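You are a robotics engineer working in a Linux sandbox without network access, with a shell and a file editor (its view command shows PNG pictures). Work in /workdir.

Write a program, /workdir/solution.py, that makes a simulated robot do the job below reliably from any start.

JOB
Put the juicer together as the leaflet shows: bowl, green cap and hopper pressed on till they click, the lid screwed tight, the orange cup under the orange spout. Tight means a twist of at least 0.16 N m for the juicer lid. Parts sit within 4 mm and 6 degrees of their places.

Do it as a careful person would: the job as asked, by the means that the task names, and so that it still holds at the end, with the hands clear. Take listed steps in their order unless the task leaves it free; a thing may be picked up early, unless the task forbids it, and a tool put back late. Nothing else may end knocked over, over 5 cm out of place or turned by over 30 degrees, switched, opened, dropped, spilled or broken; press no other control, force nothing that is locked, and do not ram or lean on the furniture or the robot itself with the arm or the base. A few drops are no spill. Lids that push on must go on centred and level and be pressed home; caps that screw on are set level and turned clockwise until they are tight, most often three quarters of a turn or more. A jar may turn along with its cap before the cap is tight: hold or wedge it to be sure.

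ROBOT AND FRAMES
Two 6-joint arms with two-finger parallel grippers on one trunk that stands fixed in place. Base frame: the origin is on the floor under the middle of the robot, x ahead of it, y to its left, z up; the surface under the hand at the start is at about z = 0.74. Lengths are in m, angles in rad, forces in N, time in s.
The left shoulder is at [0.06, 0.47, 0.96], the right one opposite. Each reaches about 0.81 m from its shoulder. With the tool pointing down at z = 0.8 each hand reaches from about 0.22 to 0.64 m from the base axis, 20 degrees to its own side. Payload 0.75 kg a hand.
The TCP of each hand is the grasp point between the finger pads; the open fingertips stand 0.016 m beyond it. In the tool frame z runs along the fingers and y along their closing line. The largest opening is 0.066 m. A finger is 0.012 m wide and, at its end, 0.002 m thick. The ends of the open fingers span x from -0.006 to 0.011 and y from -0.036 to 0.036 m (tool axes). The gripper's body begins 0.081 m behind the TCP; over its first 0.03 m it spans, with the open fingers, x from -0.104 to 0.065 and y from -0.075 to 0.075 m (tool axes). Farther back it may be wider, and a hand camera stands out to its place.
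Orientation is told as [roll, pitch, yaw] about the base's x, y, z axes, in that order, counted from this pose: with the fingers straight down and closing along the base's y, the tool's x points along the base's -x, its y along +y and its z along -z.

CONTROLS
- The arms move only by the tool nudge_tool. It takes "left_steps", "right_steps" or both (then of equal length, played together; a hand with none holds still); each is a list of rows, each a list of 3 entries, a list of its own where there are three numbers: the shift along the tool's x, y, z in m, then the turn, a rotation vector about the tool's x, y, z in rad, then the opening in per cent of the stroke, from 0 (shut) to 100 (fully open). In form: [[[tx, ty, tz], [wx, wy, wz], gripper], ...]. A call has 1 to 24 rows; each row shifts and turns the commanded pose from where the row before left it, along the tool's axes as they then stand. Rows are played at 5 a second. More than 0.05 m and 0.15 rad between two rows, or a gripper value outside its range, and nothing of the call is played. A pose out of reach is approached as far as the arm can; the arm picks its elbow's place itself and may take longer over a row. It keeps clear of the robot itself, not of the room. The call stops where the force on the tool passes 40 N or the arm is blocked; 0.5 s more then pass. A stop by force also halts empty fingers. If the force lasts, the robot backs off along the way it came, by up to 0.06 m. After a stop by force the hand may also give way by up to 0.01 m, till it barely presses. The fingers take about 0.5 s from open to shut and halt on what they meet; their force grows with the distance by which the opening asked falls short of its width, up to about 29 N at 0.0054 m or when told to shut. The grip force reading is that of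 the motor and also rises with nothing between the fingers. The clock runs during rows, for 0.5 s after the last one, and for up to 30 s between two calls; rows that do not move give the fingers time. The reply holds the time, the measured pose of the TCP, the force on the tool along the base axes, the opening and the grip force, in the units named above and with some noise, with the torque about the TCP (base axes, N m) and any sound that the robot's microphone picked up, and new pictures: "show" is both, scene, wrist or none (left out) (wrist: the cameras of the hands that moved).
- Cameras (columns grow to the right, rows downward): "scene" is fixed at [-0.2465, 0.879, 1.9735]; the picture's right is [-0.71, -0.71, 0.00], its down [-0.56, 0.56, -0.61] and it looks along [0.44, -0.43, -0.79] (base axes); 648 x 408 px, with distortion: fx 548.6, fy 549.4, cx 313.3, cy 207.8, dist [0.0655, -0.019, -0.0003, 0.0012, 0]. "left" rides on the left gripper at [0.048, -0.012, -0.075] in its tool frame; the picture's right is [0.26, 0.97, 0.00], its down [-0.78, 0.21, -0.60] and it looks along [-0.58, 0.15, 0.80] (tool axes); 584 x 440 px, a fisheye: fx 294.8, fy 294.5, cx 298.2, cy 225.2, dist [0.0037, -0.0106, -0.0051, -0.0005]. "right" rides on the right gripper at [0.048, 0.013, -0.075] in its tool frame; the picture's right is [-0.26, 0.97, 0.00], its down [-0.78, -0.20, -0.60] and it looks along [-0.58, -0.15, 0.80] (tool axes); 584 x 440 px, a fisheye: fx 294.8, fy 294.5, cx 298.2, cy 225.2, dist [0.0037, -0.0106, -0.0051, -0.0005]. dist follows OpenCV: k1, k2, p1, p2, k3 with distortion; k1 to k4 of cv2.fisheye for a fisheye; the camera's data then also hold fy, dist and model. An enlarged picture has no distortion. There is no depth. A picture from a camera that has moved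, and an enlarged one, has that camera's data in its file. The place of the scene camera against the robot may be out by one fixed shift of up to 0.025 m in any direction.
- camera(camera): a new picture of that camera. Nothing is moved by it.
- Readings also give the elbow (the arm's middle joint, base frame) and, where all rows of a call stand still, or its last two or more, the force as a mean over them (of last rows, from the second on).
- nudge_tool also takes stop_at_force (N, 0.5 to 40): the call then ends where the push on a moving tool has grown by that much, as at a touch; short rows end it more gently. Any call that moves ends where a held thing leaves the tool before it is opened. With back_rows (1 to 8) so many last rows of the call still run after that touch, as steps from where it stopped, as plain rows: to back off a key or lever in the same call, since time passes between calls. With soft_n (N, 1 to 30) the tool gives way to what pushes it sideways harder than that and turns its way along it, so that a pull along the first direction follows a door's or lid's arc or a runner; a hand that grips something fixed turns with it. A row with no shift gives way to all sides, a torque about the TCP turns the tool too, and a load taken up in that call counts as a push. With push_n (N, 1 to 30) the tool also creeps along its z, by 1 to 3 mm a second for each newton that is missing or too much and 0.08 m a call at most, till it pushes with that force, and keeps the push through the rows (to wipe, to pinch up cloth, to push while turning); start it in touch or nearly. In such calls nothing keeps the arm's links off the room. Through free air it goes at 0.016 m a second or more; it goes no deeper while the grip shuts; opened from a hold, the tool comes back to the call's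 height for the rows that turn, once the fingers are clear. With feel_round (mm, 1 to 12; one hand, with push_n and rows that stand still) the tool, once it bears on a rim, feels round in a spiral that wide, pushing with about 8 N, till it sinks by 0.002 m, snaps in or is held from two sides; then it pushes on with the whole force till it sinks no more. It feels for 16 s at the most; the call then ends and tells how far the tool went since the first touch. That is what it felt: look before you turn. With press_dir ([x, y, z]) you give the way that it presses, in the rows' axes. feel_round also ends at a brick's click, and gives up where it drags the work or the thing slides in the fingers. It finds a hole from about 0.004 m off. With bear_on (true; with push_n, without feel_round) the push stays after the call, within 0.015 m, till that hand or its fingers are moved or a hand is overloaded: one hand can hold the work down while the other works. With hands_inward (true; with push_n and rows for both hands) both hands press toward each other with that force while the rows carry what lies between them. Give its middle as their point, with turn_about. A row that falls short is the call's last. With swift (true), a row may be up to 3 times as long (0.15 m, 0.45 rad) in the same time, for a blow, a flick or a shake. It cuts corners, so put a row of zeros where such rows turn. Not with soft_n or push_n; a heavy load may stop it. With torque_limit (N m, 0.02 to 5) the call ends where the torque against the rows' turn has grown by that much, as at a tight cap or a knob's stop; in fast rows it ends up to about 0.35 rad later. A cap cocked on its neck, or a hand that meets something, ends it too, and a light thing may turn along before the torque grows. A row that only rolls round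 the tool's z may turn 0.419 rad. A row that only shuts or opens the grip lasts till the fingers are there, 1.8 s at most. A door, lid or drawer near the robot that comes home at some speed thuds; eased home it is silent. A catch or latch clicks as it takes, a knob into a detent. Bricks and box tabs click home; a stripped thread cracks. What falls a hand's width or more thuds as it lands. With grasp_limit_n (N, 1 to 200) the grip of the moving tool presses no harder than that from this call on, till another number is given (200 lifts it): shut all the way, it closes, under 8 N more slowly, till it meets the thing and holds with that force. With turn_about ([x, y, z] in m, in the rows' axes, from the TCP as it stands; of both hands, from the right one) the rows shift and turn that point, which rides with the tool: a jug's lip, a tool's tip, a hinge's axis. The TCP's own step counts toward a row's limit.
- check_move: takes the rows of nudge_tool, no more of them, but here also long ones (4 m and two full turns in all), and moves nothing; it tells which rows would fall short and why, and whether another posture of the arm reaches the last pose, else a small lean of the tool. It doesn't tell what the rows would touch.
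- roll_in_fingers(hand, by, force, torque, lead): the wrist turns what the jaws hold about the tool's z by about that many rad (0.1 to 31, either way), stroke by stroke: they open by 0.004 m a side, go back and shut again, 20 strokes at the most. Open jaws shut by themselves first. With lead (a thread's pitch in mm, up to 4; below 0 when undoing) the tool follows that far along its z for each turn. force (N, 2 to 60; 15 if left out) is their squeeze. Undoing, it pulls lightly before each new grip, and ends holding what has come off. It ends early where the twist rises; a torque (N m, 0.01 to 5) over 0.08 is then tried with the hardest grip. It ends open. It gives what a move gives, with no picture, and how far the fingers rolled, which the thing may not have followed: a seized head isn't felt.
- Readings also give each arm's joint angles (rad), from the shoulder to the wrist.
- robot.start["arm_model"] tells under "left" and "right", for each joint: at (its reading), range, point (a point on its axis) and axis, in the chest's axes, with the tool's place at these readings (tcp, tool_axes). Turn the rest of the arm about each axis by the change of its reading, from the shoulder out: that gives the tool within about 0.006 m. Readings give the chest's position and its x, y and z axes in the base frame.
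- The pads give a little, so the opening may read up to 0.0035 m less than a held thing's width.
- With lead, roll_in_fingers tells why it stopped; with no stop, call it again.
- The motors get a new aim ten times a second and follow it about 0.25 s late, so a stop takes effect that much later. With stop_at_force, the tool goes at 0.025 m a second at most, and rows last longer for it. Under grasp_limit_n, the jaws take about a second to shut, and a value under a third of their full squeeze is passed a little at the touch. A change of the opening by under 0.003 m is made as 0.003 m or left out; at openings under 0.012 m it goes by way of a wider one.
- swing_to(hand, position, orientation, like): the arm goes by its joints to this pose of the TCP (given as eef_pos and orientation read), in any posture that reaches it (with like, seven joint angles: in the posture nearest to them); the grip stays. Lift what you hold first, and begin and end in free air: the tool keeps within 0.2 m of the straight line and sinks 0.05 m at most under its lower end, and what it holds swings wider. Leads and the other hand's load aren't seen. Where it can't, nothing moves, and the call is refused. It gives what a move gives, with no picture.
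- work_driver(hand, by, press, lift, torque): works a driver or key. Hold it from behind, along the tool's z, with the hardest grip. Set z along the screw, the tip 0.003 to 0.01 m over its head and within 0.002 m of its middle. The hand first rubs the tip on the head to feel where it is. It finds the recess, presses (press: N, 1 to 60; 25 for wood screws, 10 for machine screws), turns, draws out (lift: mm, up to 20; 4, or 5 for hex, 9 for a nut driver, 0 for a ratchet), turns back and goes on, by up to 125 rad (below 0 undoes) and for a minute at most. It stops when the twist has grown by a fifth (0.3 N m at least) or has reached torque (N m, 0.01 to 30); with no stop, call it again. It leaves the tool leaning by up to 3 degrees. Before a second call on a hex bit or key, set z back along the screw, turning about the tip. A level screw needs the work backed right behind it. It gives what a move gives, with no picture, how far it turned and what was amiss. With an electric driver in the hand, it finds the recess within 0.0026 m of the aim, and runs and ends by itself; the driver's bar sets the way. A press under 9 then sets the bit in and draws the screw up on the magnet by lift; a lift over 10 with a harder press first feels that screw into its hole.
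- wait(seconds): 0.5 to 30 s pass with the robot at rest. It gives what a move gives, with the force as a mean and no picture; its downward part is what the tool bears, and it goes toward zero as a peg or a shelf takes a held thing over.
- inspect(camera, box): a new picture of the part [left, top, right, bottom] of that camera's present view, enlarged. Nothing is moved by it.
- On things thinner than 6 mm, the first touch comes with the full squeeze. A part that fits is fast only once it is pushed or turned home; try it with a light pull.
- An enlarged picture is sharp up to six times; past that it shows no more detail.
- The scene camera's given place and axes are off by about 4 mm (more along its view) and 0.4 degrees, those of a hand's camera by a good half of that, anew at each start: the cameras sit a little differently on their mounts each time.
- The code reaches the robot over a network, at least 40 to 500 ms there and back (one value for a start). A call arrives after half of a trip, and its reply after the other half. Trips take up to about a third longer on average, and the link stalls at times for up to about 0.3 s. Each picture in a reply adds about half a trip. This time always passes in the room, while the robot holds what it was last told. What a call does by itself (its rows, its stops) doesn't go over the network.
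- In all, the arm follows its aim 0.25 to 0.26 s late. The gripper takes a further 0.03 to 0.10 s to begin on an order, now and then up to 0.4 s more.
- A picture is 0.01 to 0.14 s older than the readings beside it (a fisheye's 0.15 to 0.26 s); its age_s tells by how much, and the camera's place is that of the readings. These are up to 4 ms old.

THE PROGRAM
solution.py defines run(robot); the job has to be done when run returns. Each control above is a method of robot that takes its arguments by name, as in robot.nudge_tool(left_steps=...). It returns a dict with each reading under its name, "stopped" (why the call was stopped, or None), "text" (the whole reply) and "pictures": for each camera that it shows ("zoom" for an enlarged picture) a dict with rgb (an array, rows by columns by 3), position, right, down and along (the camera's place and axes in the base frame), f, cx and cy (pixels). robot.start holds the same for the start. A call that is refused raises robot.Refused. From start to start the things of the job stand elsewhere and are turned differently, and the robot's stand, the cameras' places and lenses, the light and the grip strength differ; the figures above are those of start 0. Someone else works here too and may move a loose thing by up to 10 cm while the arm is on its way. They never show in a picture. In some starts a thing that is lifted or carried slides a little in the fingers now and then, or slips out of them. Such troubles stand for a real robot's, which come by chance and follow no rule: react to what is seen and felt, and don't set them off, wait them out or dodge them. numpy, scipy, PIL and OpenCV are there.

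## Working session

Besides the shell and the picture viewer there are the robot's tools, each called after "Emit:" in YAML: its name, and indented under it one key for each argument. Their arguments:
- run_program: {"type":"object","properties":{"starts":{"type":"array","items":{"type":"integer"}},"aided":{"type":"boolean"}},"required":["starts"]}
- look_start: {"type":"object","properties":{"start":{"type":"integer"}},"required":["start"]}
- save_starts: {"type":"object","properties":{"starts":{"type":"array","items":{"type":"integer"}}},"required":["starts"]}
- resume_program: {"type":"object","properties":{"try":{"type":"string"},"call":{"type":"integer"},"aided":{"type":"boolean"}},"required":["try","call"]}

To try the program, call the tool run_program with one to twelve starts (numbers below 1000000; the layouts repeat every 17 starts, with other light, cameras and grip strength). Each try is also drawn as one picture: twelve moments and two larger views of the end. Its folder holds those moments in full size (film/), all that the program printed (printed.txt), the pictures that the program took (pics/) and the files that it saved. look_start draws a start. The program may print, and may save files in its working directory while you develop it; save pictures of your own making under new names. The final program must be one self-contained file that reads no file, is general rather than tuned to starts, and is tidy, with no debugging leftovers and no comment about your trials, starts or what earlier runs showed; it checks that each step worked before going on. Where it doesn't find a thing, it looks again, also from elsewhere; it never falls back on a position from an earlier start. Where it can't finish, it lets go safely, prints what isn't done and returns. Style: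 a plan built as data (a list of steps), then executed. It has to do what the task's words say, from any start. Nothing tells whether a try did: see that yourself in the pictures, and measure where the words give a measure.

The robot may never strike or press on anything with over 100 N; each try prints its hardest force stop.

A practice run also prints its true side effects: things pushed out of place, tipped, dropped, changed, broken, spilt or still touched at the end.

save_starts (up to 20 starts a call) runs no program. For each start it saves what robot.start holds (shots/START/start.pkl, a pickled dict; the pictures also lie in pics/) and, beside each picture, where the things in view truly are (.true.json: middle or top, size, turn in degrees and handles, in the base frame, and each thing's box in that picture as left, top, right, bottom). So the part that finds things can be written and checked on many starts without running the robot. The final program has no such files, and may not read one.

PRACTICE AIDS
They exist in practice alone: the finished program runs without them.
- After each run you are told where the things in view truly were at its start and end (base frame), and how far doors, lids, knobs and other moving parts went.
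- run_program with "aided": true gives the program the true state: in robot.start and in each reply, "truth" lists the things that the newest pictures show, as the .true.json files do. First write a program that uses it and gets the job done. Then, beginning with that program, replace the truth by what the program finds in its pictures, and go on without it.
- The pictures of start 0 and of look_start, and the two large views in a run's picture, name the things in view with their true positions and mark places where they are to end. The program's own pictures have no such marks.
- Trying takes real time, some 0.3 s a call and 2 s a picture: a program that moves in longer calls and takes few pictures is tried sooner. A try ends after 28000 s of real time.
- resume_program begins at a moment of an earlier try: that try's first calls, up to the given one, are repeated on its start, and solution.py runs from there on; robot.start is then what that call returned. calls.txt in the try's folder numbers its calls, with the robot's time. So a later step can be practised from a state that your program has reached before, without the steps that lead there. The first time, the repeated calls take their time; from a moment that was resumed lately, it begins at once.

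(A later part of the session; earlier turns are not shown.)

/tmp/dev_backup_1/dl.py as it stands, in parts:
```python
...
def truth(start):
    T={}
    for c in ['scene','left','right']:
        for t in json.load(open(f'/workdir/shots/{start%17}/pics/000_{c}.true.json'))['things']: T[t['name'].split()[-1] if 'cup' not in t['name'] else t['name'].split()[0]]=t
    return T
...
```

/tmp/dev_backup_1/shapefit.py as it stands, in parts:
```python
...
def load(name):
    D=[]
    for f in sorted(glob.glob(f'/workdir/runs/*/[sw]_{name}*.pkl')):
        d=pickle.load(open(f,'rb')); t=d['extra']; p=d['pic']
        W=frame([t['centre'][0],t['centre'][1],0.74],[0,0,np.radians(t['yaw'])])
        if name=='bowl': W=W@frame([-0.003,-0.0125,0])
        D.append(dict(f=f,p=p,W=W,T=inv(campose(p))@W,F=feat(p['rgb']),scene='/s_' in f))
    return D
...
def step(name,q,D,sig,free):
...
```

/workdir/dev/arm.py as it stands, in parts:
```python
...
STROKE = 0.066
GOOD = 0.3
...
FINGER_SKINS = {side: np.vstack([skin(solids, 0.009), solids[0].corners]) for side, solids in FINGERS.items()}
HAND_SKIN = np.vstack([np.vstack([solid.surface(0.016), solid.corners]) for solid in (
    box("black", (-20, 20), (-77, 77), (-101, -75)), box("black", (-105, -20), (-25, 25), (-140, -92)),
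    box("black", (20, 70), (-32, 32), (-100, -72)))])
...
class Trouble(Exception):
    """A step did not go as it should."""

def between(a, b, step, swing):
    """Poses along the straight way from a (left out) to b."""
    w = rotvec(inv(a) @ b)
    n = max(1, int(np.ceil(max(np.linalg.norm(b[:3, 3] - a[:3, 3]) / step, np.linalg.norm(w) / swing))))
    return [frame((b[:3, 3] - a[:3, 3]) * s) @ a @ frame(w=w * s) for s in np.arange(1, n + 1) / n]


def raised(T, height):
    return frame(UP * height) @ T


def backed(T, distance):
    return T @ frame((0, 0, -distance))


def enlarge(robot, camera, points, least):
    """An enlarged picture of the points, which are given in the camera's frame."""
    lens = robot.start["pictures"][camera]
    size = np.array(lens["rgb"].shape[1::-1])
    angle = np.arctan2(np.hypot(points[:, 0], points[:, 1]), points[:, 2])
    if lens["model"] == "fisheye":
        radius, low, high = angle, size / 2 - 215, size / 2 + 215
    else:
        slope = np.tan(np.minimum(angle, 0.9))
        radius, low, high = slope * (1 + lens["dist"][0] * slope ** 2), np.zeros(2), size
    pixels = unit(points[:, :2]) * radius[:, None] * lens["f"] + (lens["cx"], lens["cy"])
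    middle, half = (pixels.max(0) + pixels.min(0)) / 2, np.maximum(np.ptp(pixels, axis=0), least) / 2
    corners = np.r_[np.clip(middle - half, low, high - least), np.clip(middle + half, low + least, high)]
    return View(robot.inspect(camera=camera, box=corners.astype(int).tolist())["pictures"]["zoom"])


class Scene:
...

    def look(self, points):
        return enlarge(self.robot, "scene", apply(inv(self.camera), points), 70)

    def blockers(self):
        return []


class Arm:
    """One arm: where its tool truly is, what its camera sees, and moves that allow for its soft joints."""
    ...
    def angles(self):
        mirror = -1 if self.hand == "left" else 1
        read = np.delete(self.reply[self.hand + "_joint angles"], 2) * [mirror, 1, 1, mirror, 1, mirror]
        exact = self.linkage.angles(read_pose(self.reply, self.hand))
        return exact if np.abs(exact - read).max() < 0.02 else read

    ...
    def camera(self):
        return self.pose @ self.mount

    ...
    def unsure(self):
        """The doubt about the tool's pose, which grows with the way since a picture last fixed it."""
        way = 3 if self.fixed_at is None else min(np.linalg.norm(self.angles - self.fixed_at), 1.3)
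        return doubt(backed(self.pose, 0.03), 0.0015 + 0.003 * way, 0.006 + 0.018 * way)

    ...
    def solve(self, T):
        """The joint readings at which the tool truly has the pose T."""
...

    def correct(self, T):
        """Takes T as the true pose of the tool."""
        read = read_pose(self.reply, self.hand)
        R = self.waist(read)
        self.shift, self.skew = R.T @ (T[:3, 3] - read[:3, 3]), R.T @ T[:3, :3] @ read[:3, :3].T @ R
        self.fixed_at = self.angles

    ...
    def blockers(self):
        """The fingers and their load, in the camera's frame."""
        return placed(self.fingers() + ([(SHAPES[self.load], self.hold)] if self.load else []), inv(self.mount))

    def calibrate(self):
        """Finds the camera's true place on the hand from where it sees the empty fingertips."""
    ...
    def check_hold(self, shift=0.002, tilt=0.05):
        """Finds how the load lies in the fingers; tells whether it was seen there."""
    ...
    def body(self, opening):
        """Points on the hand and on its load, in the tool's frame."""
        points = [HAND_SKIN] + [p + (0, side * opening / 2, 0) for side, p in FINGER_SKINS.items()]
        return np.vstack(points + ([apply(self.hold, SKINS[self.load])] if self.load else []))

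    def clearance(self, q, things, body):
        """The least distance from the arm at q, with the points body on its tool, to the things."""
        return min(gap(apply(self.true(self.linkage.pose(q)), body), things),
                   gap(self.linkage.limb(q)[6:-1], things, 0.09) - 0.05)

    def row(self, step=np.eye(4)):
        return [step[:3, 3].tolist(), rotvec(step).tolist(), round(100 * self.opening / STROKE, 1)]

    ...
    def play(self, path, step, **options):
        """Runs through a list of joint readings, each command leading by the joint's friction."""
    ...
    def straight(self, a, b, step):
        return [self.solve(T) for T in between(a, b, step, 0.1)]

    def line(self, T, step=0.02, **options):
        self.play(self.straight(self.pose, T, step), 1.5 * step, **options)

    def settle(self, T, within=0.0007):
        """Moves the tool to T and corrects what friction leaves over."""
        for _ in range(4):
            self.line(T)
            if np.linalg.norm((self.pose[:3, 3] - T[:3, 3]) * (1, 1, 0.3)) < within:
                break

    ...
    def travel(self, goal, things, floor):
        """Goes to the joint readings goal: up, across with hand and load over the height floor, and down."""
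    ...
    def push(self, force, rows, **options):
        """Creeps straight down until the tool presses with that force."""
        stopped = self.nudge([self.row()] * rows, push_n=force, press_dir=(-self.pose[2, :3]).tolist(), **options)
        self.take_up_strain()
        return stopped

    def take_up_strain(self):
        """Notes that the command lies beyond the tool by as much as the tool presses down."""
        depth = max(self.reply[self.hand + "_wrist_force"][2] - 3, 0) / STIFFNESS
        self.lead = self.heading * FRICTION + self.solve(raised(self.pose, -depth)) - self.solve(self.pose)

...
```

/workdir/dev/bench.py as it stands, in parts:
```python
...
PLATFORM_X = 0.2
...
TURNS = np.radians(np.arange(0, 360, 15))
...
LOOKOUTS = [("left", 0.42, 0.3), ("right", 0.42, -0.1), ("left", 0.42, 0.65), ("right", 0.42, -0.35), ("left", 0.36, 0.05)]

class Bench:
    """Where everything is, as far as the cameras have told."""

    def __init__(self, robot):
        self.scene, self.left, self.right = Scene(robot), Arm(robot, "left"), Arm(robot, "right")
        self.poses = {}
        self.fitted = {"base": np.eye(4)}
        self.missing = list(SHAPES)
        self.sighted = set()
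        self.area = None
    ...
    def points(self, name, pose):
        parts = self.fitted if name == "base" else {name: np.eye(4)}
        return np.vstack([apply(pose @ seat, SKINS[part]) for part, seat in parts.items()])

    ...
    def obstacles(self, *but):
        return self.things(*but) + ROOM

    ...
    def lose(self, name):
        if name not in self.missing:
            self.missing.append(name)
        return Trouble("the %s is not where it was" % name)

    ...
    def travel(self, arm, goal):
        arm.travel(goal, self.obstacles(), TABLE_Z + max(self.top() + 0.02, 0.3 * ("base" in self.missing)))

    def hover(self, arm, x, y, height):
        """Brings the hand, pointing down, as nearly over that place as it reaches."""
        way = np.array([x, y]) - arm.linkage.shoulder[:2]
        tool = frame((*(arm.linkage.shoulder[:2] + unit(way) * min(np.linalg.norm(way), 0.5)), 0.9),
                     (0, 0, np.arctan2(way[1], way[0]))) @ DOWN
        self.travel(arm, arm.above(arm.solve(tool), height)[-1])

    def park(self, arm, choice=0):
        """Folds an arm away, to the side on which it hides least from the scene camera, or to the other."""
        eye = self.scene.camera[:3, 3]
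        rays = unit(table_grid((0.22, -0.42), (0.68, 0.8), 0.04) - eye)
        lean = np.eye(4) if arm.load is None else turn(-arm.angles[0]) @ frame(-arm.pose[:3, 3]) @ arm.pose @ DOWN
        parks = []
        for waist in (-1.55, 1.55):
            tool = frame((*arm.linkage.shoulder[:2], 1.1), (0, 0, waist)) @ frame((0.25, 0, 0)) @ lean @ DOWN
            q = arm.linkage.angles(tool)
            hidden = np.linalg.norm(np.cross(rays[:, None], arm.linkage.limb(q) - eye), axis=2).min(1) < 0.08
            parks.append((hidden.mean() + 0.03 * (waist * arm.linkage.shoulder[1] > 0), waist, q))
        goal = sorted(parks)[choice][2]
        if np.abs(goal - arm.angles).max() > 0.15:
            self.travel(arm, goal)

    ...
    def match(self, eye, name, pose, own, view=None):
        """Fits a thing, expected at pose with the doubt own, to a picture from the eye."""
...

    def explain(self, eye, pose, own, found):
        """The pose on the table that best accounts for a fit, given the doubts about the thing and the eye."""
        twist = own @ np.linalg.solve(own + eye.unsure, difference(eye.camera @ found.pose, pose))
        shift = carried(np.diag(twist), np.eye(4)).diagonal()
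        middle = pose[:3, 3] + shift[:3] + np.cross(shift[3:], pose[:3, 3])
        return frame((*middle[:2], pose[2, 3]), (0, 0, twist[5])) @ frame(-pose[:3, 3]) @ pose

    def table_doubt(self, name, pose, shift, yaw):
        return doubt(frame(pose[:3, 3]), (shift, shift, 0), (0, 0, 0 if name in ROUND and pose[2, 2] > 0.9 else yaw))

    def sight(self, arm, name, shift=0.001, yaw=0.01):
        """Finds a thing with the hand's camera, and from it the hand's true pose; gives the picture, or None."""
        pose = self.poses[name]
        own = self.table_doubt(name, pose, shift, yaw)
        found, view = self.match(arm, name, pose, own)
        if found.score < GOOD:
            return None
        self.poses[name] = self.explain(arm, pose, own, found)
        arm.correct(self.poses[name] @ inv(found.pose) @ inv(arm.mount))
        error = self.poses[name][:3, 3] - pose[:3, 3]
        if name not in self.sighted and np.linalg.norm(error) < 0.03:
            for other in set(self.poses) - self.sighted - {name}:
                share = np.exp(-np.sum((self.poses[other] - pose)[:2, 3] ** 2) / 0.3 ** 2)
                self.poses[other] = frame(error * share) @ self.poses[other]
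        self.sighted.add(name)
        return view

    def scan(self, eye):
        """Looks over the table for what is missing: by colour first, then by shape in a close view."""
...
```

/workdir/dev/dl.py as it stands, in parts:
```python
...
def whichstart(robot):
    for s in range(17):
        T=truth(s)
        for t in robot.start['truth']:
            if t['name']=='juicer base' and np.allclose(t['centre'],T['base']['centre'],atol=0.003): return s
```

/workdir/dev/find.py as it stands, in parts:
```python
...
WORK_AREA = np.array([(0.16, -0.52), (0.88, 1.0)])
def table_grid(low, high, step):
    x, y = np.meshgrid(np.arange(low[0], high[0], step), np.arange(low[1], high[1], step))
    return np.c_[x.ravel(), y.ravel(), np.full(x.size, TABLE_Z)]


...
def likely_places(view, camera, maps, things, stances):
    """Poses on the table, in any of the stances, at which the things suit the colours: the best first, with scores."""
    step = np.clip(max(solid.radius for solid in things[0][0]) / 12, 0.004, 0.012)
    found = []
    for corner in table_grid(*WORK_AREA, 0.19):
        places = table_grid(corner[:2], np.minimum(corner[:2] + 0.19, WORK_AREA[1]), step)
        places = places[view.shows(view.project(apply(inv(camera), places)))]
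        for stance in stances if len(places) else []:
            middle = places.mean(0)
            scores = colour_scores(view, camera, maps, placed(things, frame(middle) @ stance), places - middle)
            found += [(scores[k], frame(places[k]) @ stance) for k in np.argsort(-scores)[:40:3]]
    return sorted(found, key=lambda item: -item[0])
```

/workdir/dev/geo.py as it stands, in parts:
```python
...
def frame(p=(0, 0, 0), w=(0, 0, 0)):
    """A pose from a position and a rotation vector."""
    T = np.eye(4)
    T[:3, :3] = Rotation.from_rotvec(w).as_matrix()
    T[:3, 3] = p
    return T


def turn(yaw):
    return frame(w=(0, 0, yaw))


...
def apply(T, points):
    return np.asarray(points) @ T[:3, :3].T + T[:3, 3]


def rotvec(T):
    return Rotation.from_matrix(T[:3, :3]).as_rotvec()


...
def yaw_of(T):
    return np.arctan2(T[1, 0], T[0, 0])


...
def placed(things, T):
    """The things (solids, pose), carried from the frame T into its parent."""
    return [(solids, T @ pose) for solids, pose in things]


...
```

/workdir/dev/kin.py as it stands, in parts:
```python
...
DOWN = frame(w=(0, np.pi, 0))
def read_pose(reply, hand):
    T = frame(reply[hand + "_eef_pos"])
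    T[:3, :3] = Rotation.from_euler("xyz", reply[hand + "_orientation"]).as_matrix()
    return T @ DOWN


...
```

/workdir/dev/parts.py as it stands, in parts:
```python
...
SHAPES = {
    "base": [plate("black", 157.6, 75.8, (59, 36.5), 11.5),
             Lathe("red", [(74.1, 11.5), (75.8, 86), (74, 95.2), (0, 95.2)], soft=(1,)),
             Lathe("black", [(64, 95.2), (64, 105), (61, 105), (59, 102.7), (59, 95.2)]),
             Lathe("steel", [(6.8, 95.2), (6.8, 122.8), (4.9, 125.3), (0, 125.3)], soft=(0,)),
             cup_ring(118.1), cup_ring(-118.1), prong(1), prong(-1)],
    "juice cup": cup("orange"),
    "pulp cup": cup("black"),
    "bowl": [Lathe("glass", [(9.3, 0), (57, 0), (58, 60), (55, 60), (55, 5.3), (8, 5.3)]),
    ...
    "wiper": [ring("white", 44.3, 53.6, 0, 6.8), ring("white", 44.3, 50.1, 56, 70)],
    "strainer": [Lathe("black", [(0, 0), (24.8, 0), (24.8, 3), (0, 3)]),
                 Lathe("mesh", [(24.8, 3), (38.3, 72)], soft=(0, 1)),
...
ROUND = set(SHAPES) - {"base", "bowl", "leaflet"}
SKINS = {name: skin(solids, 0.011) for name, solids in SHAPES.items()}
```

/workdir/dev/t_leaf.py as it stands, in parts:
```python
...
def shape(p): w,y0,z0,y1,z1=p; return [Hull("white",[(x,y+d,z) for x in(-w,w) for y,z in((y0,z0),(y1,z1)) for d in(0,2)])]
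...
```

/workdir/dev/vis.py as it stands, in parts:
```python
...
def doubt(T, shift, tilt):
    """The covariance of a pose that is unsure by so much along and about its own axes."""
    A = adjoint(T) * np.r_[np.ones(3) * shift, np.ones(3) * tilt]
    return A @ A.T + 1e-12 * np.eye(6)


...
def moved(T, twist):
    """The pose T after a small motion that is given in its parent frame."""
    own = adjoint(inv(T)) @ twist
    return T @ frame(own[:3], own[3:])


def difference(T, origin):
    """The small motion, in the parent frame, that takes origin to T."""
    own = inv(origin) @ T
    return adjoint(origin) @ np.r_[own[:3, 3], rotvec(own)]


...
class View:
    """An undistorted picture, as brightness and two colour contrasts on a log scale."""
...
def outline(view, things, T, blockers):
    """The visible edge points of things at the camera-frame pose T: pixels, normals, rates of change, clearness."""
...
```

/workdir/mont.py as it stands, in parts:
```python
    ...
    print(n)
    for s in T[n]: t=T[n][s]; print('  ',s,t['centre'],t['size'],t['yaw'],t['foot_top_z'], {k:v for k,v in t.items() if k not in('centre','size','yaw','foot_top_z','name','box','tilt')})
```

```bash
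cd /workdir/dev; python3 - <<'EOF'
s=open('bench.py').read()
i=s.index('    def explain('); j=s.index('    def sight(')
s=s[:i]+s[j:]
s=s.replace('''class Bench:
''','''def table_doubt(name, pose, shift, yaw):
    """The doubt about a thing that can only have slid and turned on the table."""
    upright = name in ROUND and abs(pose[2, 2]) > 0.99
    return doubt(frame(pose[:3, 3]), (shift, shift, 0), (0, 0, 0 if upright else yaw))


def explain(eye, pose, own, found):
    """Where a fit puts a thing, once its share of the surprise has been told from the eye's."""
    return moved(pose, own @ np.linalg.solve(own + eye.unsure, difference(eye.camera @ found.pose, pose)))


class Bench:
''')
s=s.replace('self.table_doubt','table_doubt').replace('self.explain','explain')
s=s.replace('''        arm.correct(self.poses[name] @ inv(found.pose) @ inv(arm.mount))''','''        arm.correct(self.poses[name] @ inv(found.pose))''')
s=s.replace('''        lean = np.eye(4) if arm.load is None else turn(-arm.angles[0]) @ frame(-arm.pose[:3, 3]) @ arm.pose @ DOWN
        parks = []
        for waist in (-1.55, 1.55):
            tool = frame((*arm.linkage.shoulder[:2], 1.1), (0, 0, waist)) @ frame((0.25, 0, 0)) @ lean @ DOWN
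''','''        swing, stance = 1.55, frame((0.25, 0, 0)) @ DOWN
        if arm.load:
            swing, stance = 1.0, frame((0.38, 0, 0)) @ turn(-arm.angles[0]) @ frame(-arm.pose[:3, 3]) @ arm.pose
        parks = []
        for waist in (-swing, swing):
            tool = frame((*arm.linkage.shoulder[:2], 1.1), (0, 0, waist)) @ stance
''')
s+='''                if name == "base" or eye is not self.scene:
                    eye.correct(self.poses[name] @ inv(found.pose))

    def survey(self):
        """Finds all that is missing: with the scene camera, past the arms either way, then with the hands' cameras."""
        for choice in (0, 1):
            if self.missing:
                self.park(self.left, choice)
                self.park(self.right, choice)
                self.scan(self.scene)
        for hand, x, y in LOOKOUTS:
            arm, other = (self.left, self.right) if hand == "left" else (self.right, self.left)
            if set(self.missing) - {"leaflet"}:
                self.park(other)
                self.hover(arm, x, y, 1.08)
                self.scan(arm)
        self.missing = [name for name in self.missing if name != "leaflet"]
        if self.missing:
            raise Trouble("not found: " + ", ".join(self.missing))

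    def anchor(self):
        """Ties the scene camera to the left hand's view of the base, and settles which end of the base is which."""
        arm, before = self.left, self.poses["base"]
        arm.opening = 0.05
        self.hover(arm, *before[:2, 3], 1.02)
        arm.calibrate()
        own = table_doubt("base", before, 0.016, 0.04)
        found, view = self.match(arm, "base", before, own)
        if self.match(arm, "base", before @ turn(np.pi), own, view)[0].score > found.score:
            self.poses["base"] = before @ turn(np.pi)
        self.sighted.add("base")
        if not self.sight(arm, "base", 0.016, 0.04, view):
            raise self.lose("base")
        error = frame(self.poses["base"][:3, 3] - before[:3, 3])
        self.scene.camera = error @ self.scene.camera
        self.poses = {name: pose if name == "base" else error @ pose for name, pose in self.poses.items()}
        self.area = ConvexHull([pose[:2, 3] for name, pose in self.poses.items() if name != "leaflet"]).equations
'''
s=s.replace('''    def sight(self, arm, name, shift=0.001, yaw=0.01):''','''    def sight(self, arm, name, shift=0.001, yaw=0.01, view=None):''').replace('''        found, view = self.match(arm, name, pose, own)
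        if found.score < GOOD''','''        found, view = self.match(arm, name, pose, own, view)
        if found.score < GOOD''')
s=s.replace('''TABLE_Z + max(self.top() + 0.02, 0.3 * ("base" in self.missing)))''','''TABLE_Z + self.top() + 0.02)''')
open('bench.py','w').write(s)

s=open('arm.py').read()
s=s.replace('''    def look(self, points):
        return enlarge(self.robot, "scene"''','''    def correct(self, camera):
        self.camera, self.slack = camera, 0.003

    def look(self, points):
        return enlarge(self.robot, "scene"''')
s=s.replace('''    def correct(self, T):
        """Takes T as the true pose of the tool."""
        read = read_pose(self.reply, self.hand)
''','''    def correct(self, camera):
        """Learns the error of the readings from the true pose of the hand's camera."""
        T, read = camera @ inv(self.mount), read_pose(self.reply, self.hand)
''')
s=s.replace('''        way = 3 if self.fixed_at is None else min(np.linalg.norm(self.angles - self.fixed_at), 1.3)
        return doubt(backed(self.pose, 0.03), 0.0015 + 0.003 * way, 0.006 + 0.018 * way)''','''        way = 3 if self.fixed_at is None else min(np.linalg.norm(self.angles - self.fixed_at), 1.3)
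        return doubt(backed(self.pose, 0.03), min(0.0015 + 0.003 * way, 0.007), 0.006 + 0.018 * way)''')
s=s.replace('''        points = [HAND_SKIN] + [p + (0, side * opening / 2, 0) for side, p in FINGER_SKINS.items()]
        return np.vstack(points + ([apply(self.hold, SKINS[self.load])] if self.load else []))''','''        return np.vstack([hand_skin(opening)] + ([apply(self.hold, SKINS[self.load])] if self.load else []))''')
s=s.replace('''def between(a, b''','''def hand_skin(opening):
    return np.vstack([HAND_SKIN] + [points + (0, side * opening / 2, 0) for side, points in FINGER_SKINS.items()])


def between(a, b''')
open('arm.py','w').write(s)

s=open('find.py').read()
s=s.replace('''    found = []
    for corner in table_grid(*WORK_AREA, 0.19):
        places = table_grid(corner[:2], np.minimum(corner[:2] + 0.19, WORK_AREA[1]), step)''','''    cell, found = 0.22 * (camera[2, 3] - TABLE_Z), []
    for corner in table_grid(*WORK_AREA, cell):
        places = table_grid(corner[:2], np.minimum(corner[:2] + cell, WORK_AREA[1]), step)''')
open('find.py','w').write(s)
EOF
cat > plan.py <<'EOF'
from bench import *


# --------------------------------------------------------------------- grasps

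Grip = namedtuple("Grip", "offset height lean width opening force")
Move = namedtuple("Move", "cost arm grasp target")
TILTS = np.radians([0, 12, -12, 24, -24, 36, -36])
PAD = np.array([0.002, 0, 0.011])
DETOUR = 1.5

# Where the TCP goes on each part (mm from its axis and over its foot), how its wall leans there (rad),
# how thick it is, how far the fingers open for it (mm), and how hard they may squeeze (N).
GRIPS = {
    "juice cup": Grip(0, 71, 0, 57, 66, 200),
    "pulp cup": Grip(0, 71, 0, 57, 66, 200),
    "bowl": Grip(56.5, 52, 0, 3, 22, 200),
    "cap": Grip(0, 21, 0, 22, 40, 9),
    "wiper": Grip(47.2, 75.5, 0, 5.8, 22, 200),
    "strainer": Grip(44.7, 90, 0, 8.5, 24, 200),
    "auger": Grip(0, 91, 0, 19.4, 36, 200),
    "lid": Grip(0, 86, 0, 46, 66, 200),
    "hopper": Grip(42.9, 33, 0.709, 2.3, 16, 200),
    "pusher": Grip(0, 84, 0, 25, 42, 200),
}


def grasp_of(grip, side, tilt):
    """A tool pose in the part's frame; the pads' middle stays at the same place for every tilt."""
    T = frame(np.array([0, side * grip.offset, grip.height]) * MM, (-side * grip.lean, 0, 0)) @ DOWN
    return T @ frame(PAD * UP, (0, tilt, 0)) @ frame(-PAD)


def withdrawn(tool, height):
    """The tool, drawn back along its fingers until their tips are at that height."""
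    return backed(tool, (height - apply(tool, (0, 0, 0.016))[2]) / max(-tool[2, 2], 0.5))


def pick_poses(name, source, grasp):
    """The grasp, the near and far places to look from, and the lift."""
    top, tool = apply(source, SKINS[name])[:, 2].max(), source @ grasp
    near = withdrawn(tool, top + 0.014)
    return [tool, near, raised(near, max(0.03, TABLE_Z + 0.1 - top)), raised(tool, 0.04)]


def place_poses(tool, entry):
    """The seat, the place to look from, and the retreat."""
    return [tool, raised(tool, entry + 0.03), withdrawn(tool, apply(tool, (0, 0, 0.016))[2] + 0.04)]


def best_way(arm, ways, things, opening, touched):
    """The cheapest of the ways (lists of tool poses) that the arm can go freely: its cost and its number."""
    body, strains = hand_skin(opening), []
    for way in ways:
        strain = arm.linkage.strain(arm.solve(way[0])) if way[0][2, 2] < -0.4 else np.inf
        strains.append(max(arm.linkage.strain(arm.solve(T)) for T in way) if strain < np.inf else strain)
    best = (np.inf, 0)
    for k in np.argsort(strains):
        if strains[k] >= best[0]:
            break
        room = min(arm.clearance(arm.solve(T), things, body) for T in ways[k])
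        if room > 0.002 and gap(apply(ways[k][0], body), touched) > 0.001:
            best = min(best, (strains[k] + 2 * max(1 - room / 0.018, 0) ** 2, k))
    return best


def plan_place(bench, arm, name, grasp, target, entry, keyed):
    """The best way to put a part, held in that grasp, at the pose target, turned at will unless it is keyed."""
    targets = [target @ turn(a) for a in (TURNS[:1] if keyed else TURNS)]
    ways = [place_poses(T @ grasp, entry) for T in targets]
    cost, k = best_way(arm, ways, bench.obstacles(name), GRIPS[name].opening * MM, [])
    return Move(cost, arm, grasp, targets[k])


def plan_move(bench, arm, name, source, target, entry, keyed=False, upright=False):
    """The best way for one arm to take a part to the pose target, from the pose source or else from its own hold."""
    if source is None:
        move = plan_place(bench, arm, name, inv(arm.hold), target, entry, keyed)
        return move._replace(cost=np.inf) if upright and arm.hold[2, 2] > -0.99 else move
    grip, things, best = GRIPS[name], bench.obstacles(name), Move(np.inf, arm, None, None)
    for tilt in TILTS[:1] if upright else TILTS:
        for side in (1, -1) if grip.offset else (1,):
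            for turns in TURNS[:, None] if keyed else [TURNS]:
                cost = 5 * tilt ** 2
                if cost < best.cost:
                    grasps = [turn(a) @ grasp_of(grip, side, tilt) for a in turns]
                    take, k = best_way(arm, [pick_poses(name, source, grasp) for grasp in grasps], things,
                                       grip.opening * MM, [(SHAPES[name], source)])
                    if cost + take < best.cost:
                        move = plan_place(bench, arm, name, grasps[k], target, entry, keyed)
                        best = min(best, move._replace(cost=cost + take + move.cost), key=lambda move: move.cost)
    return best


def free_spots(bench, name, arm):
    """A few empty places on the table, among the parts, that the arm and the left arm reach with ease."""
    grid = table_grid((0.26, -0.2), (0.62, 0.8), 0.02)
    grid = grid[(grid[:, :2] @ bench.area[:, :2].T + bench.area[:, 2]).max(1) < 0]
    others = np.vstack([bench.points(other, pose) for other, pose in bench.poses.items() if other != name])
    room = np.minimum(cKDTree(others[:, :2]).query(grid[:, :2])[0], grid[:, 0] - PLATFORM_X)
    room -= np.linalg.norm(SKINS[name][:, :2], axis=1).max()
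    reach = np.array([np.linalg.norm(grid[:, :2] - a.linkage.shoulder[:2], axis=1) for a in (arm, bench.left)])
    cost = 3 * np.maximum(1 - room / 0.07, 0) ** 2 + (np.maximum(np.abs(reach - 0.41) - 0.09, 0) ** 2).sum(0) / 0.06 ** 2
    spots = []
    for k in np.argsort(cost):
        if len(spots) < 4 and room[k] > 0.02 and all(np.linalg.norm(grid[k] - spot) > 0.05 for spot in spots):
            spots.append(grid[k])
    return [frame(spot) for spot in spots]


def plan_route(bench, step, holder):
    """The next move for a step's part, and whether it ends at the seat rather than at a better place on the table."""
    name, seat = step.part, bench.poses["base"] @ step.seat
    options = dict(keyed=name not in ROUND, upright=step.fastening == "screw")
    source = None if holder else bench.poses[name]
    least, best, direct = np.inf, None, True
    if holder is not bench.right:
        best = plan_move(bench, bench.left, name, source, seat, step.entry, **options)
        least = best.cost
    for arm in [holder] if holder else [bench.right, bench.left]:
        for spot in free_spots(bench, name, arm) if least > DETOUR else []:
            first = plan_move(bench, arm, name, source, spot, 0.02)
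            if first.cost + DETOUR < least:
                second = plan_move(bench, bench.left, name, first.target, seat, step.entry, **options)
                if first.cost + second.cost + DETOUR < least:
                    least, best, direct = first.cost + second.cost + DETOUR, first, False
    if least == np.inf:
        raise Trouble("no arm can bring the %s to its place" % name)
    return best, direct


def plan_press(bench, name, height, opening):
    """The tool's pose on the base, with its fingertips on a fitted part at that height and on both sides of its axis."""
    spot = raised(bench.poses["base"] @ bench.fitted[name], height)
    best = (np.inf, None)
    for tilt in TILTS:
        if 5 * tilt ** 2 < best[0]:
            tools = [spot @ turn(a) @ DOWN @ frame(w=(0, tilt, 0)) @ frame((-0.003, 0, -0.0155)) for a in TURNS]
            cost, k = best_way(bench.left, [[raised(tool, 0.006), raised(tool, 0.03)] for tool in tools],
                               placed([(SHAPES[part], seat) for part, seat in bench.fitted.items() if part != name],
                                      bench.poses["base"]) + bench.obstacles("base"), opening, bench.things())
            best = min(best, (cost + 5 * tilt ** 2, tools[k]), key=lambda item: item[0])
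    if best[0] == np.inf:
        raise Trouble("the %s can't be pressed" % name)
    return inv(bench.poses["base"]) @ best[1]
EOF
cat > job.py <<'EOF'
from plan import *


# -------------------------------------------------------------------- the job

Step = namedtuple("Step", "part seat entry fastening")


def step_of(part, x, z, entry, fastening=None):
    return Step(part, frame((x * MM, 0, z * MM)), entry * MM, fastening)


# The leaflet's steps: each part's seat on the base, and how far over the seat it is free of the rest (mm).
PLAN = [
    step_of("juice cup", 118.1, 12, 7),
    step_of("pulp cup", -118.1, 12, 7),
    step_of("bowl", 0, 95.2, 30, "click"),
    step_of("cap", 92, 123, 9, "click"),
    step_of("wiper", 0, 100.3, 55),
    step_of("strainer", 0, 100.3, 25),
    step_of("auger", 0, 104, 22),
    step_of("lid", 0, 145.2, 10, "screw"),
    step_of("hopper", 0, 238.2, 12, "click"),
    step_of("pusher", 0, 208.2, 42),
]

# Where the fingertips press a part home: the height on it and their opening (mm).
PRESSES = {"bowl": (6, 30), "cap": (22, 8), "hopper": (15, 44)}
TWIST = 0.3
WRIST_END = 2.8


def holds(arm):
    """Tells whether the load is still in the fingers, and finds how it lies there."""
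    return arm.width > 0.0008 and (arm.check_hold() or arm.check_hold(0.006, 0.2))


def need_hold(arm):
    if not holds(arm):
        raise Trouble("the %s is not in the fingers as it should be" % arm.load)


def approach(arm, tool):
    """Goes the last stretch slowly, and backs off if something is in the way."""
    start = arm.pose
    for _ in range(3):
        try:
            return arm.line(tool, stop_at_force=12)
        except Trouble:
            if arm.reply[arm.hand + "_wrist_force"][2] > 9:
                break
    arm.line(start)
    raise Trouble("something is in the way of the fingers")


def pick(bench, move, name):
    """Takes up a part, unless it turns out to stand so far off that the move has to be planned anew."""
    arm, grip, planned = move.arm, GRIPS[name], bench.poses[name]

    def poses():
        return pick_poses(name, bench.poses[name], move.grasp)
    bench.park(bench.right if arm is bench.left else bench.left)
    arm.opening = grip.opening * MM
    bench.travel(arm, arm.solve(poses()[2]))
    if not arm.calibrated:
        arm.calibrate()
    if not bench.sight(arm, name, 0.011, 0.06):
        raise bench.lose(name)
    if np.abs(bench.poses[name] - planned)[:3, 3].max() > 0.02:
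        return
    arm.settle(poses()[1], 0.002)
    if not bench.sight(arm, name):
        raise bench.lose(name)
    arm.settle(poses()[1])
    approach(arm, poses()[0])
    arm.grip(0, grasp_limit_n=grip.force)
    arm.load, arm.hold = name, inv(arm.pose) @ bench.poses.pop(name)
    arm.line(raised(arm.pose, 0.04), 0.01)
    need_hold(arm)


def lower(arm, tool, **options):
    """Lets the load down as far as it goes; tells how far over the pose tool the hand stays."""
    height = arm.pose[2, 3] - tool[2, 3]
    while True:
        stopped = arm.push(6, int(np.clip(5 + height / 0.0025, 5, 24)), **options)
        before, height = height, arm.pose[2, 3] - tool[2, 3]
        if stopped or height < 0.003 or before - height < 0.03:
            return height


def let_go(arm):
    """Opens the fingers and draws them back; tells where the load was left."""
    pose = arm.pose @ arm.hold
    arm.grip(GRIPS[arm.load].opening * MM)
    arm.load = None
    arm.line(place_poses(arm.pose, 0)[2], 0.012)
    return pose


def set_down(bench, arm, target):
    name = arm.load
    bench.travel(arm, arm.solve(raised(target @ inv(arm.hold), 0.04)))
    need_hold(arm)
    arm.settle(raised(target @ inv(arm.hold), 0.018), 0.003)
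    lower(arm, raised(target @ inv(arm.hold), -0.01))
    pose = let_go(arm)
    bench.poses[name] = frame((*pose[:2, 3], TABLE_Z), (0, 0, yaw_of(pose)))
    bench.sighted.add(name)


def offer(bench, arm, step, seat):
    """Brings the load to just over its seat."""
    def over(height):
        return raised(bench.poses["base"] @ seat @ inv(arm.hold), height)
    clear = max(bench.top() + 0.025 - seat[2, 3], step.entry + 0.035)
    bench.travel(arm, arm.solve(over(clear)))
    need_hold(arm)
    if not bench.sight(arm, "base", 0.006, 0.04):
        raise bench.lose("base")
    arm.settle(over(max(clear - 0.02, step.entry + 0.015)), 0.002)
    arm.settle(over(step.entry + 0.015), 0.002)
    need_hold(arm)
    if not bench.sight(arm, "base"):
        arm.line(over(clear))
        raise bench.lose("base")
    arm.settle(over(step.entry + 0.012))
    arm.line(over(step.entry + 0.004))


def misfit(bench, arm, seat):
    """How far the load is from its seat: sideways and upward (m), and by its tilt (rad)."""
    arm.check_hold()
    error = inv(bench.poses["base"] @ seat) @ arm.pose @ arm.hold
    return np.linalg.norm(error[:2, 3]), error[2, 3], np.arccos(min(error[2, 2], 1))


def insert(bench, arm, step, seat):
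    """Lets the load into its seat, feeling for the way in if it catches."""
    allowed = {None: 0.0035, "click": 0.005, "screw": 0.007}[step.fastening]
    for options in ({}, dict(feel_round=4)):
        lower(arm, bench.poses["base"] @ seat @ inv(arm.hold), **options)
        aside, height, tilt = misfit(bench, arm, seat)
        if aside < 0.005 and height < allowed and tilt < 0.09:
            return
    arm.line(raised(arm.pose, step.entry + 0.03 - min(height, step.entry)), 0.01)
    raise Trouble("the %s doesn't go into its seat" % step.part)


def regrip(arm):
    """Turns the open hand back and takes the lid again, centred and gently so as not to pry the bowl loose."""
    held = arm.hold
    arm.grip(STROKE)
    lid = arm.pose @ held
    arm.play(arm.straight(arm.pose, lid @ turn(2.75) @ inv(held), 0.02)
             + arm.straight(lid @ turn(2.75) @ inv(held), lid @ turn(5.5) @ inv(held), 0.02), 0.03)
    arm.hold = inv(arm.pose) @ lid
    arm.check_hold()
    arm.settle(frame((arm.pose @ arm.hold)[:3, 3] - (arm.pose @ held)[:3, 3]) @ arm.pose)
    arm.grip(0, grasp_limit_n=5)
    arm.grip(0, grasp_limit_n=200)
    arm.hold = held


def screw(arm):
    """Turns the lid clockwise, pressing lightly, until the twist stops it twice running; tells how far it went."""
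    axis = apply(arm.hold, (0, 0, GRIPS[arm.load].height * MM - PAD[2])).tolist()
    turned, stops = 0, 0
    while stops < 2 and turned < 16:
        before, angle = arm.angles[5], 0.04 if stops else 0.1
        rows = min(int((WRIST_END + 0.1 - before) / angle), 8 if stops else 16)
        if rows < 3:
            regrip(arm)
            continue
        stopped = arm.nudge([arm.row(turn(angle))] * rows, push_n=6, torque_limit=TWIST, turn_about=axis)
        arm.take_up_strain()
        turned += arm.angles[5] - before
        stops = stops + 1 if stopped and "torque" in stopped else 0
    return turned if stops == 2 else None


def install(bench, arm, step, target):
    """Puts the load in its seat, screws it on if it is the lid, and lets go."""
    if step.fastening == "screw":
        target = target @ turn(arm.solve(target @ inv(arm.hold))[5] + WRIST_END - 0.1)
    seat = inv(bench.poses["base"]) @ target
    offer(bench, arm, step, seat)
    arm.heard.clear()
    insert(bench, arm, step, seat)
    if step.fastening == "screw":
        screw(arm)
    let_go(arm)
    bench.fitted[step.part] = seat


def seated(bench, name):
    """Looks whether a fitted part sits in its place."""
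    arm, view = bench.left, bench.sight(bench.left, "base", 0.002, 0.02)
    if view is None:
        raise bench.lose("base")
    eye = inv(arm.camera) @ bench.poses["base"]
    others = placed([(SHAPES[part], seat) for part, seat in bench.fitted.items() if part != name], eye)
    prior = eye @ bench.fitted[name]
    found = fit(view, [(SHAPES[name], np.eye(4))], prior, doubt(prior, 0.002, 0.03), arm.blockers() + others)
    error = inv(prior) @ found.pose
    return found.score >= GOOD and np.linalg.norm(error[:3, 3]) < 0.004 and error[2, 2] > np.cos(0.1)


def clicked(arm):
    return arm.heard[-1:] == ["snap"]


def press(bench, name):
    """Presses a part home with the fingertips, harder and harder until it clicks."""
    arm, (height, opening) = bench.left, np.multiply(PRESSES[name], MM)
    relative = plan_press(bench, name, height, opening)

    def over(distance):
        return raised(bench.poses["base"] @ relative, distance)
    arm.opening = opening
    clear = max(0.03, SKINS[name][:, 2].max() - height + 0.015)
    bench.travel(arm, arm.solve(over(clear)))
    if not bench.sight(arm, "base", 0.002, 0.02):
        raise bench.lose("base")
    arm.settle(over(0.016))
    arm.line(over(0.008))
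    for force, rows in ((8, 7), (15, 4), (22, 4), (28, 5), (30, 8)):
        if not clicked(arm):
            arm.push(force, rows)
    arm.line(over(clear))
    if not clicked(arm):
        raise Trouble("the %s did not click" % name)


def recover(bench):
    """Sorts out what the hands still hold after a trouble."""
    for arm in (bench.left, bench.right):
        if arm.load:
            arm.grip(0)
            if not holds(arm):
                bench.lose(arm.load)
                let_go(arm)


def advance(bench, step):
    """Takes the next action that a step needs; tells whether the step is done."""
    holder = next((arm for arm in (bench.left, bench.right) if arm.load), None)
    if bench.missing:
        if bench.area is not None:
            bench.scan(holder or bench.left)
        bench.survey()
    elif bench.area is None:
        bench.anchor()
    elif step.part not in bench.fitted:
        move, direct = plan_route(bench, step, holder)
        if not holder:
            pick(bench, move, step.part)
        elif direct:
            install(bench, holder, step, move.target)
        else:
            set_down(bench, holder, move.target)
    elif step.fastening == "click" and not clicked(bench.left):
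        press(bench, step.part)
    else:
        seated(bench, step.part)
        return True
    return False


def carry_out(bench, step):
    troubles = []
    for _ in range(30):
        try:
            if advance(bench, step):
                return
        except Trouble as trouble:
            print("%s: %s" % (step.part, trouble))
            troubles.append(trouble)
            recover(bench)
            if len(troubles) == 6:
                break
    raise Trouble("gave up")


def run(robot):
    bench = Bench(robot)
    todo = list(PLAN)
    try:
        while todo:
            carry_out(bench, todo[0])
            todo.pop(0)
    except Trouble as trouble:
        print("Not done (%s): %s" % (trouble, ", ".join(step.part for step in todo)))
    bench.park(bench.left)
EOF
cat > dbg.py <<'EOF'
import pickle, os, time, sys, numpy as np, cv2
import vis, arm as A, bench as B, plan as PL, job as J
from job import *
np.set_printoptions(linewidth=200,suppress=True,precision=1)
NAMES={'juicer base':'base','juice cup':'juice cup','pulp cup':'pulp cup','wiper frame':'wiper','juicer strainer':'strainer','juicer auger':'auger','food pusher':'pusher','juicer bowl':'bowl','drip stop cap':'cap','juicer lid':'lid','juicer hopper':'hopper','juicer leaflet':'leaflet'}
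def true_poses(things):
    out={}
    for t in things:
        n=NAMES.get(t['name'])
        if n:
            T=frame([*t['centre'][:2],t['foot_top_z'][0]],[0,0,np.radians(t['yaw'])])
            if n=='bowl': T=T@frame((-0.003,-0.0125,0))
            out[n]=T
    return out
def layout(k):
    import dl
    return true_poses(dl.truth(k).values())
def overlay(view,things,T,blockers=(),im=None,col=(0,255,255)):
    im=view.rgb[...,::-1].copy() if im is None else im
    px,_,_,_=outline(view,things,T,blockers)
    for u in np.round(px).astype(int): im[u[1],u[0]:u[0]+2]=col
    return im
def nameof(solids):
    return next((n for n,s in SHAPES.items() if s is solids),'tips')
LOG=[None]
def log(*a):
    if LOG[0]: print(*a,file=LOG[0],flush=True)
class Spy:
    def __init__(s,robot,n=0): s._r=robot; s.start=robot.start; s.Refused=robot.Refused; s.n=n; s.t=0; s.truth={}
    def __getattr__(s,k):
        def call(**kw):
            r=getattr(s._r,k)(**kw); s.n+=1; s.t=r.get('t',s.t)
            if 'truth' in r:
                for t in r['truth']:
                    n=NAMES.get(t['name']); old=s.truth.get(n); s.truth[n]=t
                    if old and n and np.linalg.norm(np.subtract(old['centre'],t['centre']))>0.008 and not any(a.load==n for a in (BENCH[0].left,BENCH[0].right)) and n not in BENCH[0].fitted or (old and n=='base' and np.linalg.norm(np.subtract(old['centre'],t['centre']))>0.004):
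                        log(f'   TRUTH {n} {old["centre"]} -> {t["centre"]} yaw {old["yaw"]}->{t["yaw"]} tilt {t["tilt"]}')
            std=('t:','left_','right_','chest ')
            extra=[l for l in r['text'].split('\n') if l and not l.startswith(std) and 'joints allow' not in l and 'stops so far' not in l] if k not in('inspect','camera') else []
            if extra or r['stopped']: log(f'   [{s.n} t={s.t}]',{a:b for a,b in kw.items() if 'steps' not in a and a not in('press_dir','turn_about')},' | '.join(extra)[:300])
            return r
        return call
SPY=[None]; BENCH=[None]; FITS=[]
_fit=vis.fit
def fit(view,things,prior,cov,blockers=()):
    f=_fit(view,things,prior,cov,blockers); n=SPY[0].n; name=nameof(things[0][0]); os.makedirs('o',exist_ok=True)
    d=inv(prior)@f.pose; who=sys._getframe(1).f_code.co_name; who=sys._getframe(2).f_code.co_name if who=='match' else who
    log(f'   [{n}] {who} {name} {f.score:.2f} n={f.count} d={d[:3,3]*1000} {np.degrees(rotvec(d))}')
    tag=f'o/{n:03d}_{who}_{name.replace(" ","")}'
    im=overlay(view,things,f.pose,blockers); cv2.imwrite(tag+'.jpg',im,[1,85])
    p=dict(view.picture); p['rgb']=cv2.imencode('.png',p['rgb'])[1]
    if f.score<0.45 and who!='scan':
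        pickle.dump(dict(pic=p,things=things,prior=prior,cov=cov,blockers=blockers,fit=tuple(f)),open(tag+'.pkl','wb'))
    return f
_init=View.__init__
def init(s,p): _init(s,p); s.picture=p
View.__init__=init
def snapshot(bench,tag,**more):
    spy=SPY[0]
    st=dict(n=spy.n,start=spy.start,more=more,bench={k:v for k,v in bench.__dict__.items() if k not in('robot','left','right','scene')},eyes={n:{k:v for k,v in getattr(bench,n).__dict__.items() if k!='robot'} for n in('left','right','scene')})
    st['start']={k:v for k,v in spy.start.items()}; st['start']['pictures']={c:dict(p,rgb=np.zeros(p['rgb'].shape[:2]+(0,),np.uint8)) for c,p in spy.start['pictures'].items()}
    for n in('left','right'): st['eyes'][n]['reply']={k:v for k,v in st['eyes'][n]['reply'].items() if k!='pictures'}
    os.makedirs('s',exist_ok=True); pickle.dump(st,open(f's/{spy.n:03d}.pkl','wb'))
def restore(robot,path):
    st=pickle.load(open(path,'rb')); spy=Spy(robot,st['n']); spy.start=st['start']; SPY[0]=spy
    b=Bench(spy); b.__dict__.update(st['bench'])
    for n,d in st['eyes'].items(): getattr(b,n).__dict__.update(d)
    BENCH[0]=b
    return b,st['more']
def wrap(mod,name,after=None):
    f=getattr(mod,name)
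    def g(*a,**k):
        t=time.process_time()
        r=f(*a,**k)
        log(f'  {name} [{SPY[0].n} t={SPY[0].t}] cpu {time.process_time()-t:.1f}', after(r,*a,**k) if after else '')
        return r
    setattr(mod,name,g)
def F(arm): return np.array(arm.reply[arm.hand+'_wrist_force'])
def errs(b):
    T=true_poses(SPY[0].truth.values()); return ' '.join(f"{n[:4]} {np.round((P-T[n])[:2,3]*1000).astype(int).tolist()}"+(f" {np.degrees(yaw_of(inv(T[n])@P)):.0f}d" if n not in ROUND else '') for n,P in b.poses.items() if n in T)
def instrument():
    LOG[0]=open('log.txt','w'); A.fit=B.fit=J.fit=fit
    wrap(J,'plan_route',lambda r,*a: f'{r[0].arm.hand} cost {r[0].cost:.2f} direct {r[1]} tilt {np.degrees(np.arccos(np.clip(-r[0].grasp[2,2],-1,1))):.0f} target {r[0].target[:3,3]*1000}')
    wrap(J,'lower',lambda r,arm,*a,**k: f'{r*1000:.1f} F {F(arm)} w {arm.width}')
    wrap(J,'misfit',lambda r,*a: f'{r[0]*1000:.1f} {r[1]*1000:.1f} {np.degrees(r[2]):.1f}')
    wrap(J,'screw',lambda r,*a: r); wrap(J,'regrip'); wrap(J,'seated',lambda r,b,n: f"{r} {SPY[0].truth.get(n,{}).get('foot_top_z','')}")
    wrap(J,'pick',lambda r,b,m,n: f'w {m.arm.width} f {m.arm.reply[m.arm.hand+"_finger_force"]}')
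    wrap(B.Bench,'scan',lambda r,b,e: f'missing {b.missing} '+errs(b)); wrap(B.Bench,'anchor',lambda r,b: errs(b))
    n=A.Arm.nudge
    def nudge(s,rows,**o):
        r=n(s,rows,**o)
        if 'torque_limit' in o or o.get('push_n',0)>7: log(f"    push {o['push_n']} z {s.pose[2,3]*1000:.1f} F {F(s)} q5 {s.angles[5]:.2f} Tz {s.reply[s.hand+'_wrist_torque'][2]}")
        return r
    A.Arm.nudge=nudge
    adv=J.advance
    def advance(b,step):
        BENCH[0]=b; snapshot(b,'',part=step.part); log(f'== {step.part} call {SPY[0].n} t={SPY[0].t}')
        try: return adv(b,step)
        except Trouble as e: log('!! TROUBLE',step.part,e); raise
    J.advance=advance
def run(robot,path=None):
    instrument()
    if path:
        b,more=restore(robot,path); k=[s.part for s in PLAN].index(more['part'])
        J.PLAN=PLAN[k:]; J.Bench=lambda r: b; J.run(SPY[0])
    else:
        SPY[0]=Spy(robot); J.run(SPY[0])
EOF
cat > ../solution.py <<'EOF'
import sys; sys.path.insert(0,'/workdir/dev')
import dbg
def run(robot): dbg.run(robot)
EOF
OMP_NUM_THREADS=1 python3 -c "import dbg"
```

```text
(no output)
```

Emit:
run_program:
  starts: [3]
  aided: true

```text
start 3: the program crashed; ended at 20 s after 15 calls; force stops 0; side effects: none; picture: runs/020_start3/film.png
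truly, at the start (base frame, m): juicer base middle [0.346, 0.349, 0.802], turned -4.0 degrees; juice cup middle [0.363, -0.088, 0.779], turned 126.0 degrees; pulp cup middle [0.238, -0.048, 0.779], turned 116.0 degrees; wiper frame middle [0.433, 0.764, 0.775], turned 45.0 degrees; juicer strainer middle [0.409, 0.091, 0.782], turned 107.0 degrees; juicer auger middle [0.282, 0.175, 0.787], turned -178.0 degrees; food pusher middle [0.383, 0.203, 0.786], turned 29.0 degrees; juicer bowl middle [0.255, 0.634, 0.77], turned 94.0 degrees; drip stop cap middle [0.452, 0.201, 0.751], turned -76.0 degrees; juicer lid middle [0.496, 0.551, 0.792], turned 107.0 degrees; juicer hopper middle [0.567, -0.096, 0.758], turned -133.0 degrees
truly, at the end (base frame, m): juicer base middle [0.346, 0.349, 0.802], turned -4.0 degrees; juice cup middle [0.363, -0.088, 0.779], turned 126.0 degrees; pulp cup middle [0.238, -0.048, 0.779], turned 116.0 degrees; wiper frame middle [0.433, 0.764, 0.775], turned 45.0 degrees; juicer strainer middle [0.409, 0.091, 0.782], turned 107.0 degrees; juicer auger middle [0.282, 0.175, 0.787], turned -178.0 degrees; food pusher middle [0.383, 0.203, 0.786], turned 29.0 degrees; juicer bowl middle [0.255, 0.634, 0.77], turned 94.0 degrees; drip stop cap middle [0.452, 0.201, 0.751], turned -76.0 degrees; juicer lid middle [0.496, 0.551, 0.792], turned 107.0 degrees; juicer hopper middle [0.567, -0.096, 0.758], turned -133.0 degrees
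Traceback (most recent call last):
  File "solution.py", line 3, in run
    def run(robot): dbg.run(robot)
                    ~~~~~~~^^^^^^^
  File "/workdir/dev/dbg.py", line 107, in run
    SPY[0]=Spy(robot); J.run(SPY[0])
                       ~~~~~^^^^^^^^
  File "/workdir/dev/job.py", line 290, in run
    carry_out(bench, todo[0])
    ~~~~~~~~~^^^^^^^^^^^^^^^^
  File "/workdir/dev/job.py", line 274, in carry_out
    if advance(bench, step):
       ~~~~~~~^^^^^^^^^^^^^
  File "/workdir/dev/dbg.py", line 98, in advance
    try: return adv(b,step)
                ~~~^^^^^^^^
  File "/workdir/dev/job.py", line 251, in advance
    bench.survey()
    ~~~~~~~~~~~~^^
  File "/workdir/dev/bench.py", line 152, in survey
    self.scan(self.scene)
    ~~~~~~~~~^^^^^^^^^^^^
  File "/workdir/dev/dbg.py", line 74, in g
    r=f(*a,**k)
  File "/workdir/dev/bench.py", line 129, in scan
    for colour, pose in likely_places(view, eye.camera, maps, self.group(name), stances):
                        ~~~~~~~~~~~~~^^^^^^^^^^^^^^^^^^^^^^^^^^^^^^^^^^^^^^^^^^^^^^^^^^^
  File "/workdir/dev/find.py", line 79, in likely_places
    scores = colour_scores(view, camera, maps, placed(things, frame(middle) @ stance), places - middle)
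  File "/workdir/dev/find.py", line 63, in colour_scores
    inside, rim = colour_template(things, camera[:3, 3])
                  ~~~~~~~~~~~~~~~^^^^^^^^^^^^^^^^^^^^^^^
  File "/workdir/dev/find.py", line 43, in colour_template
    middle = (points.max(0) + points.min(0)) / 2
              ~~~~~~~~~~^^^
ValueError: zero-size array to reduction operation maximum which has no identity
```

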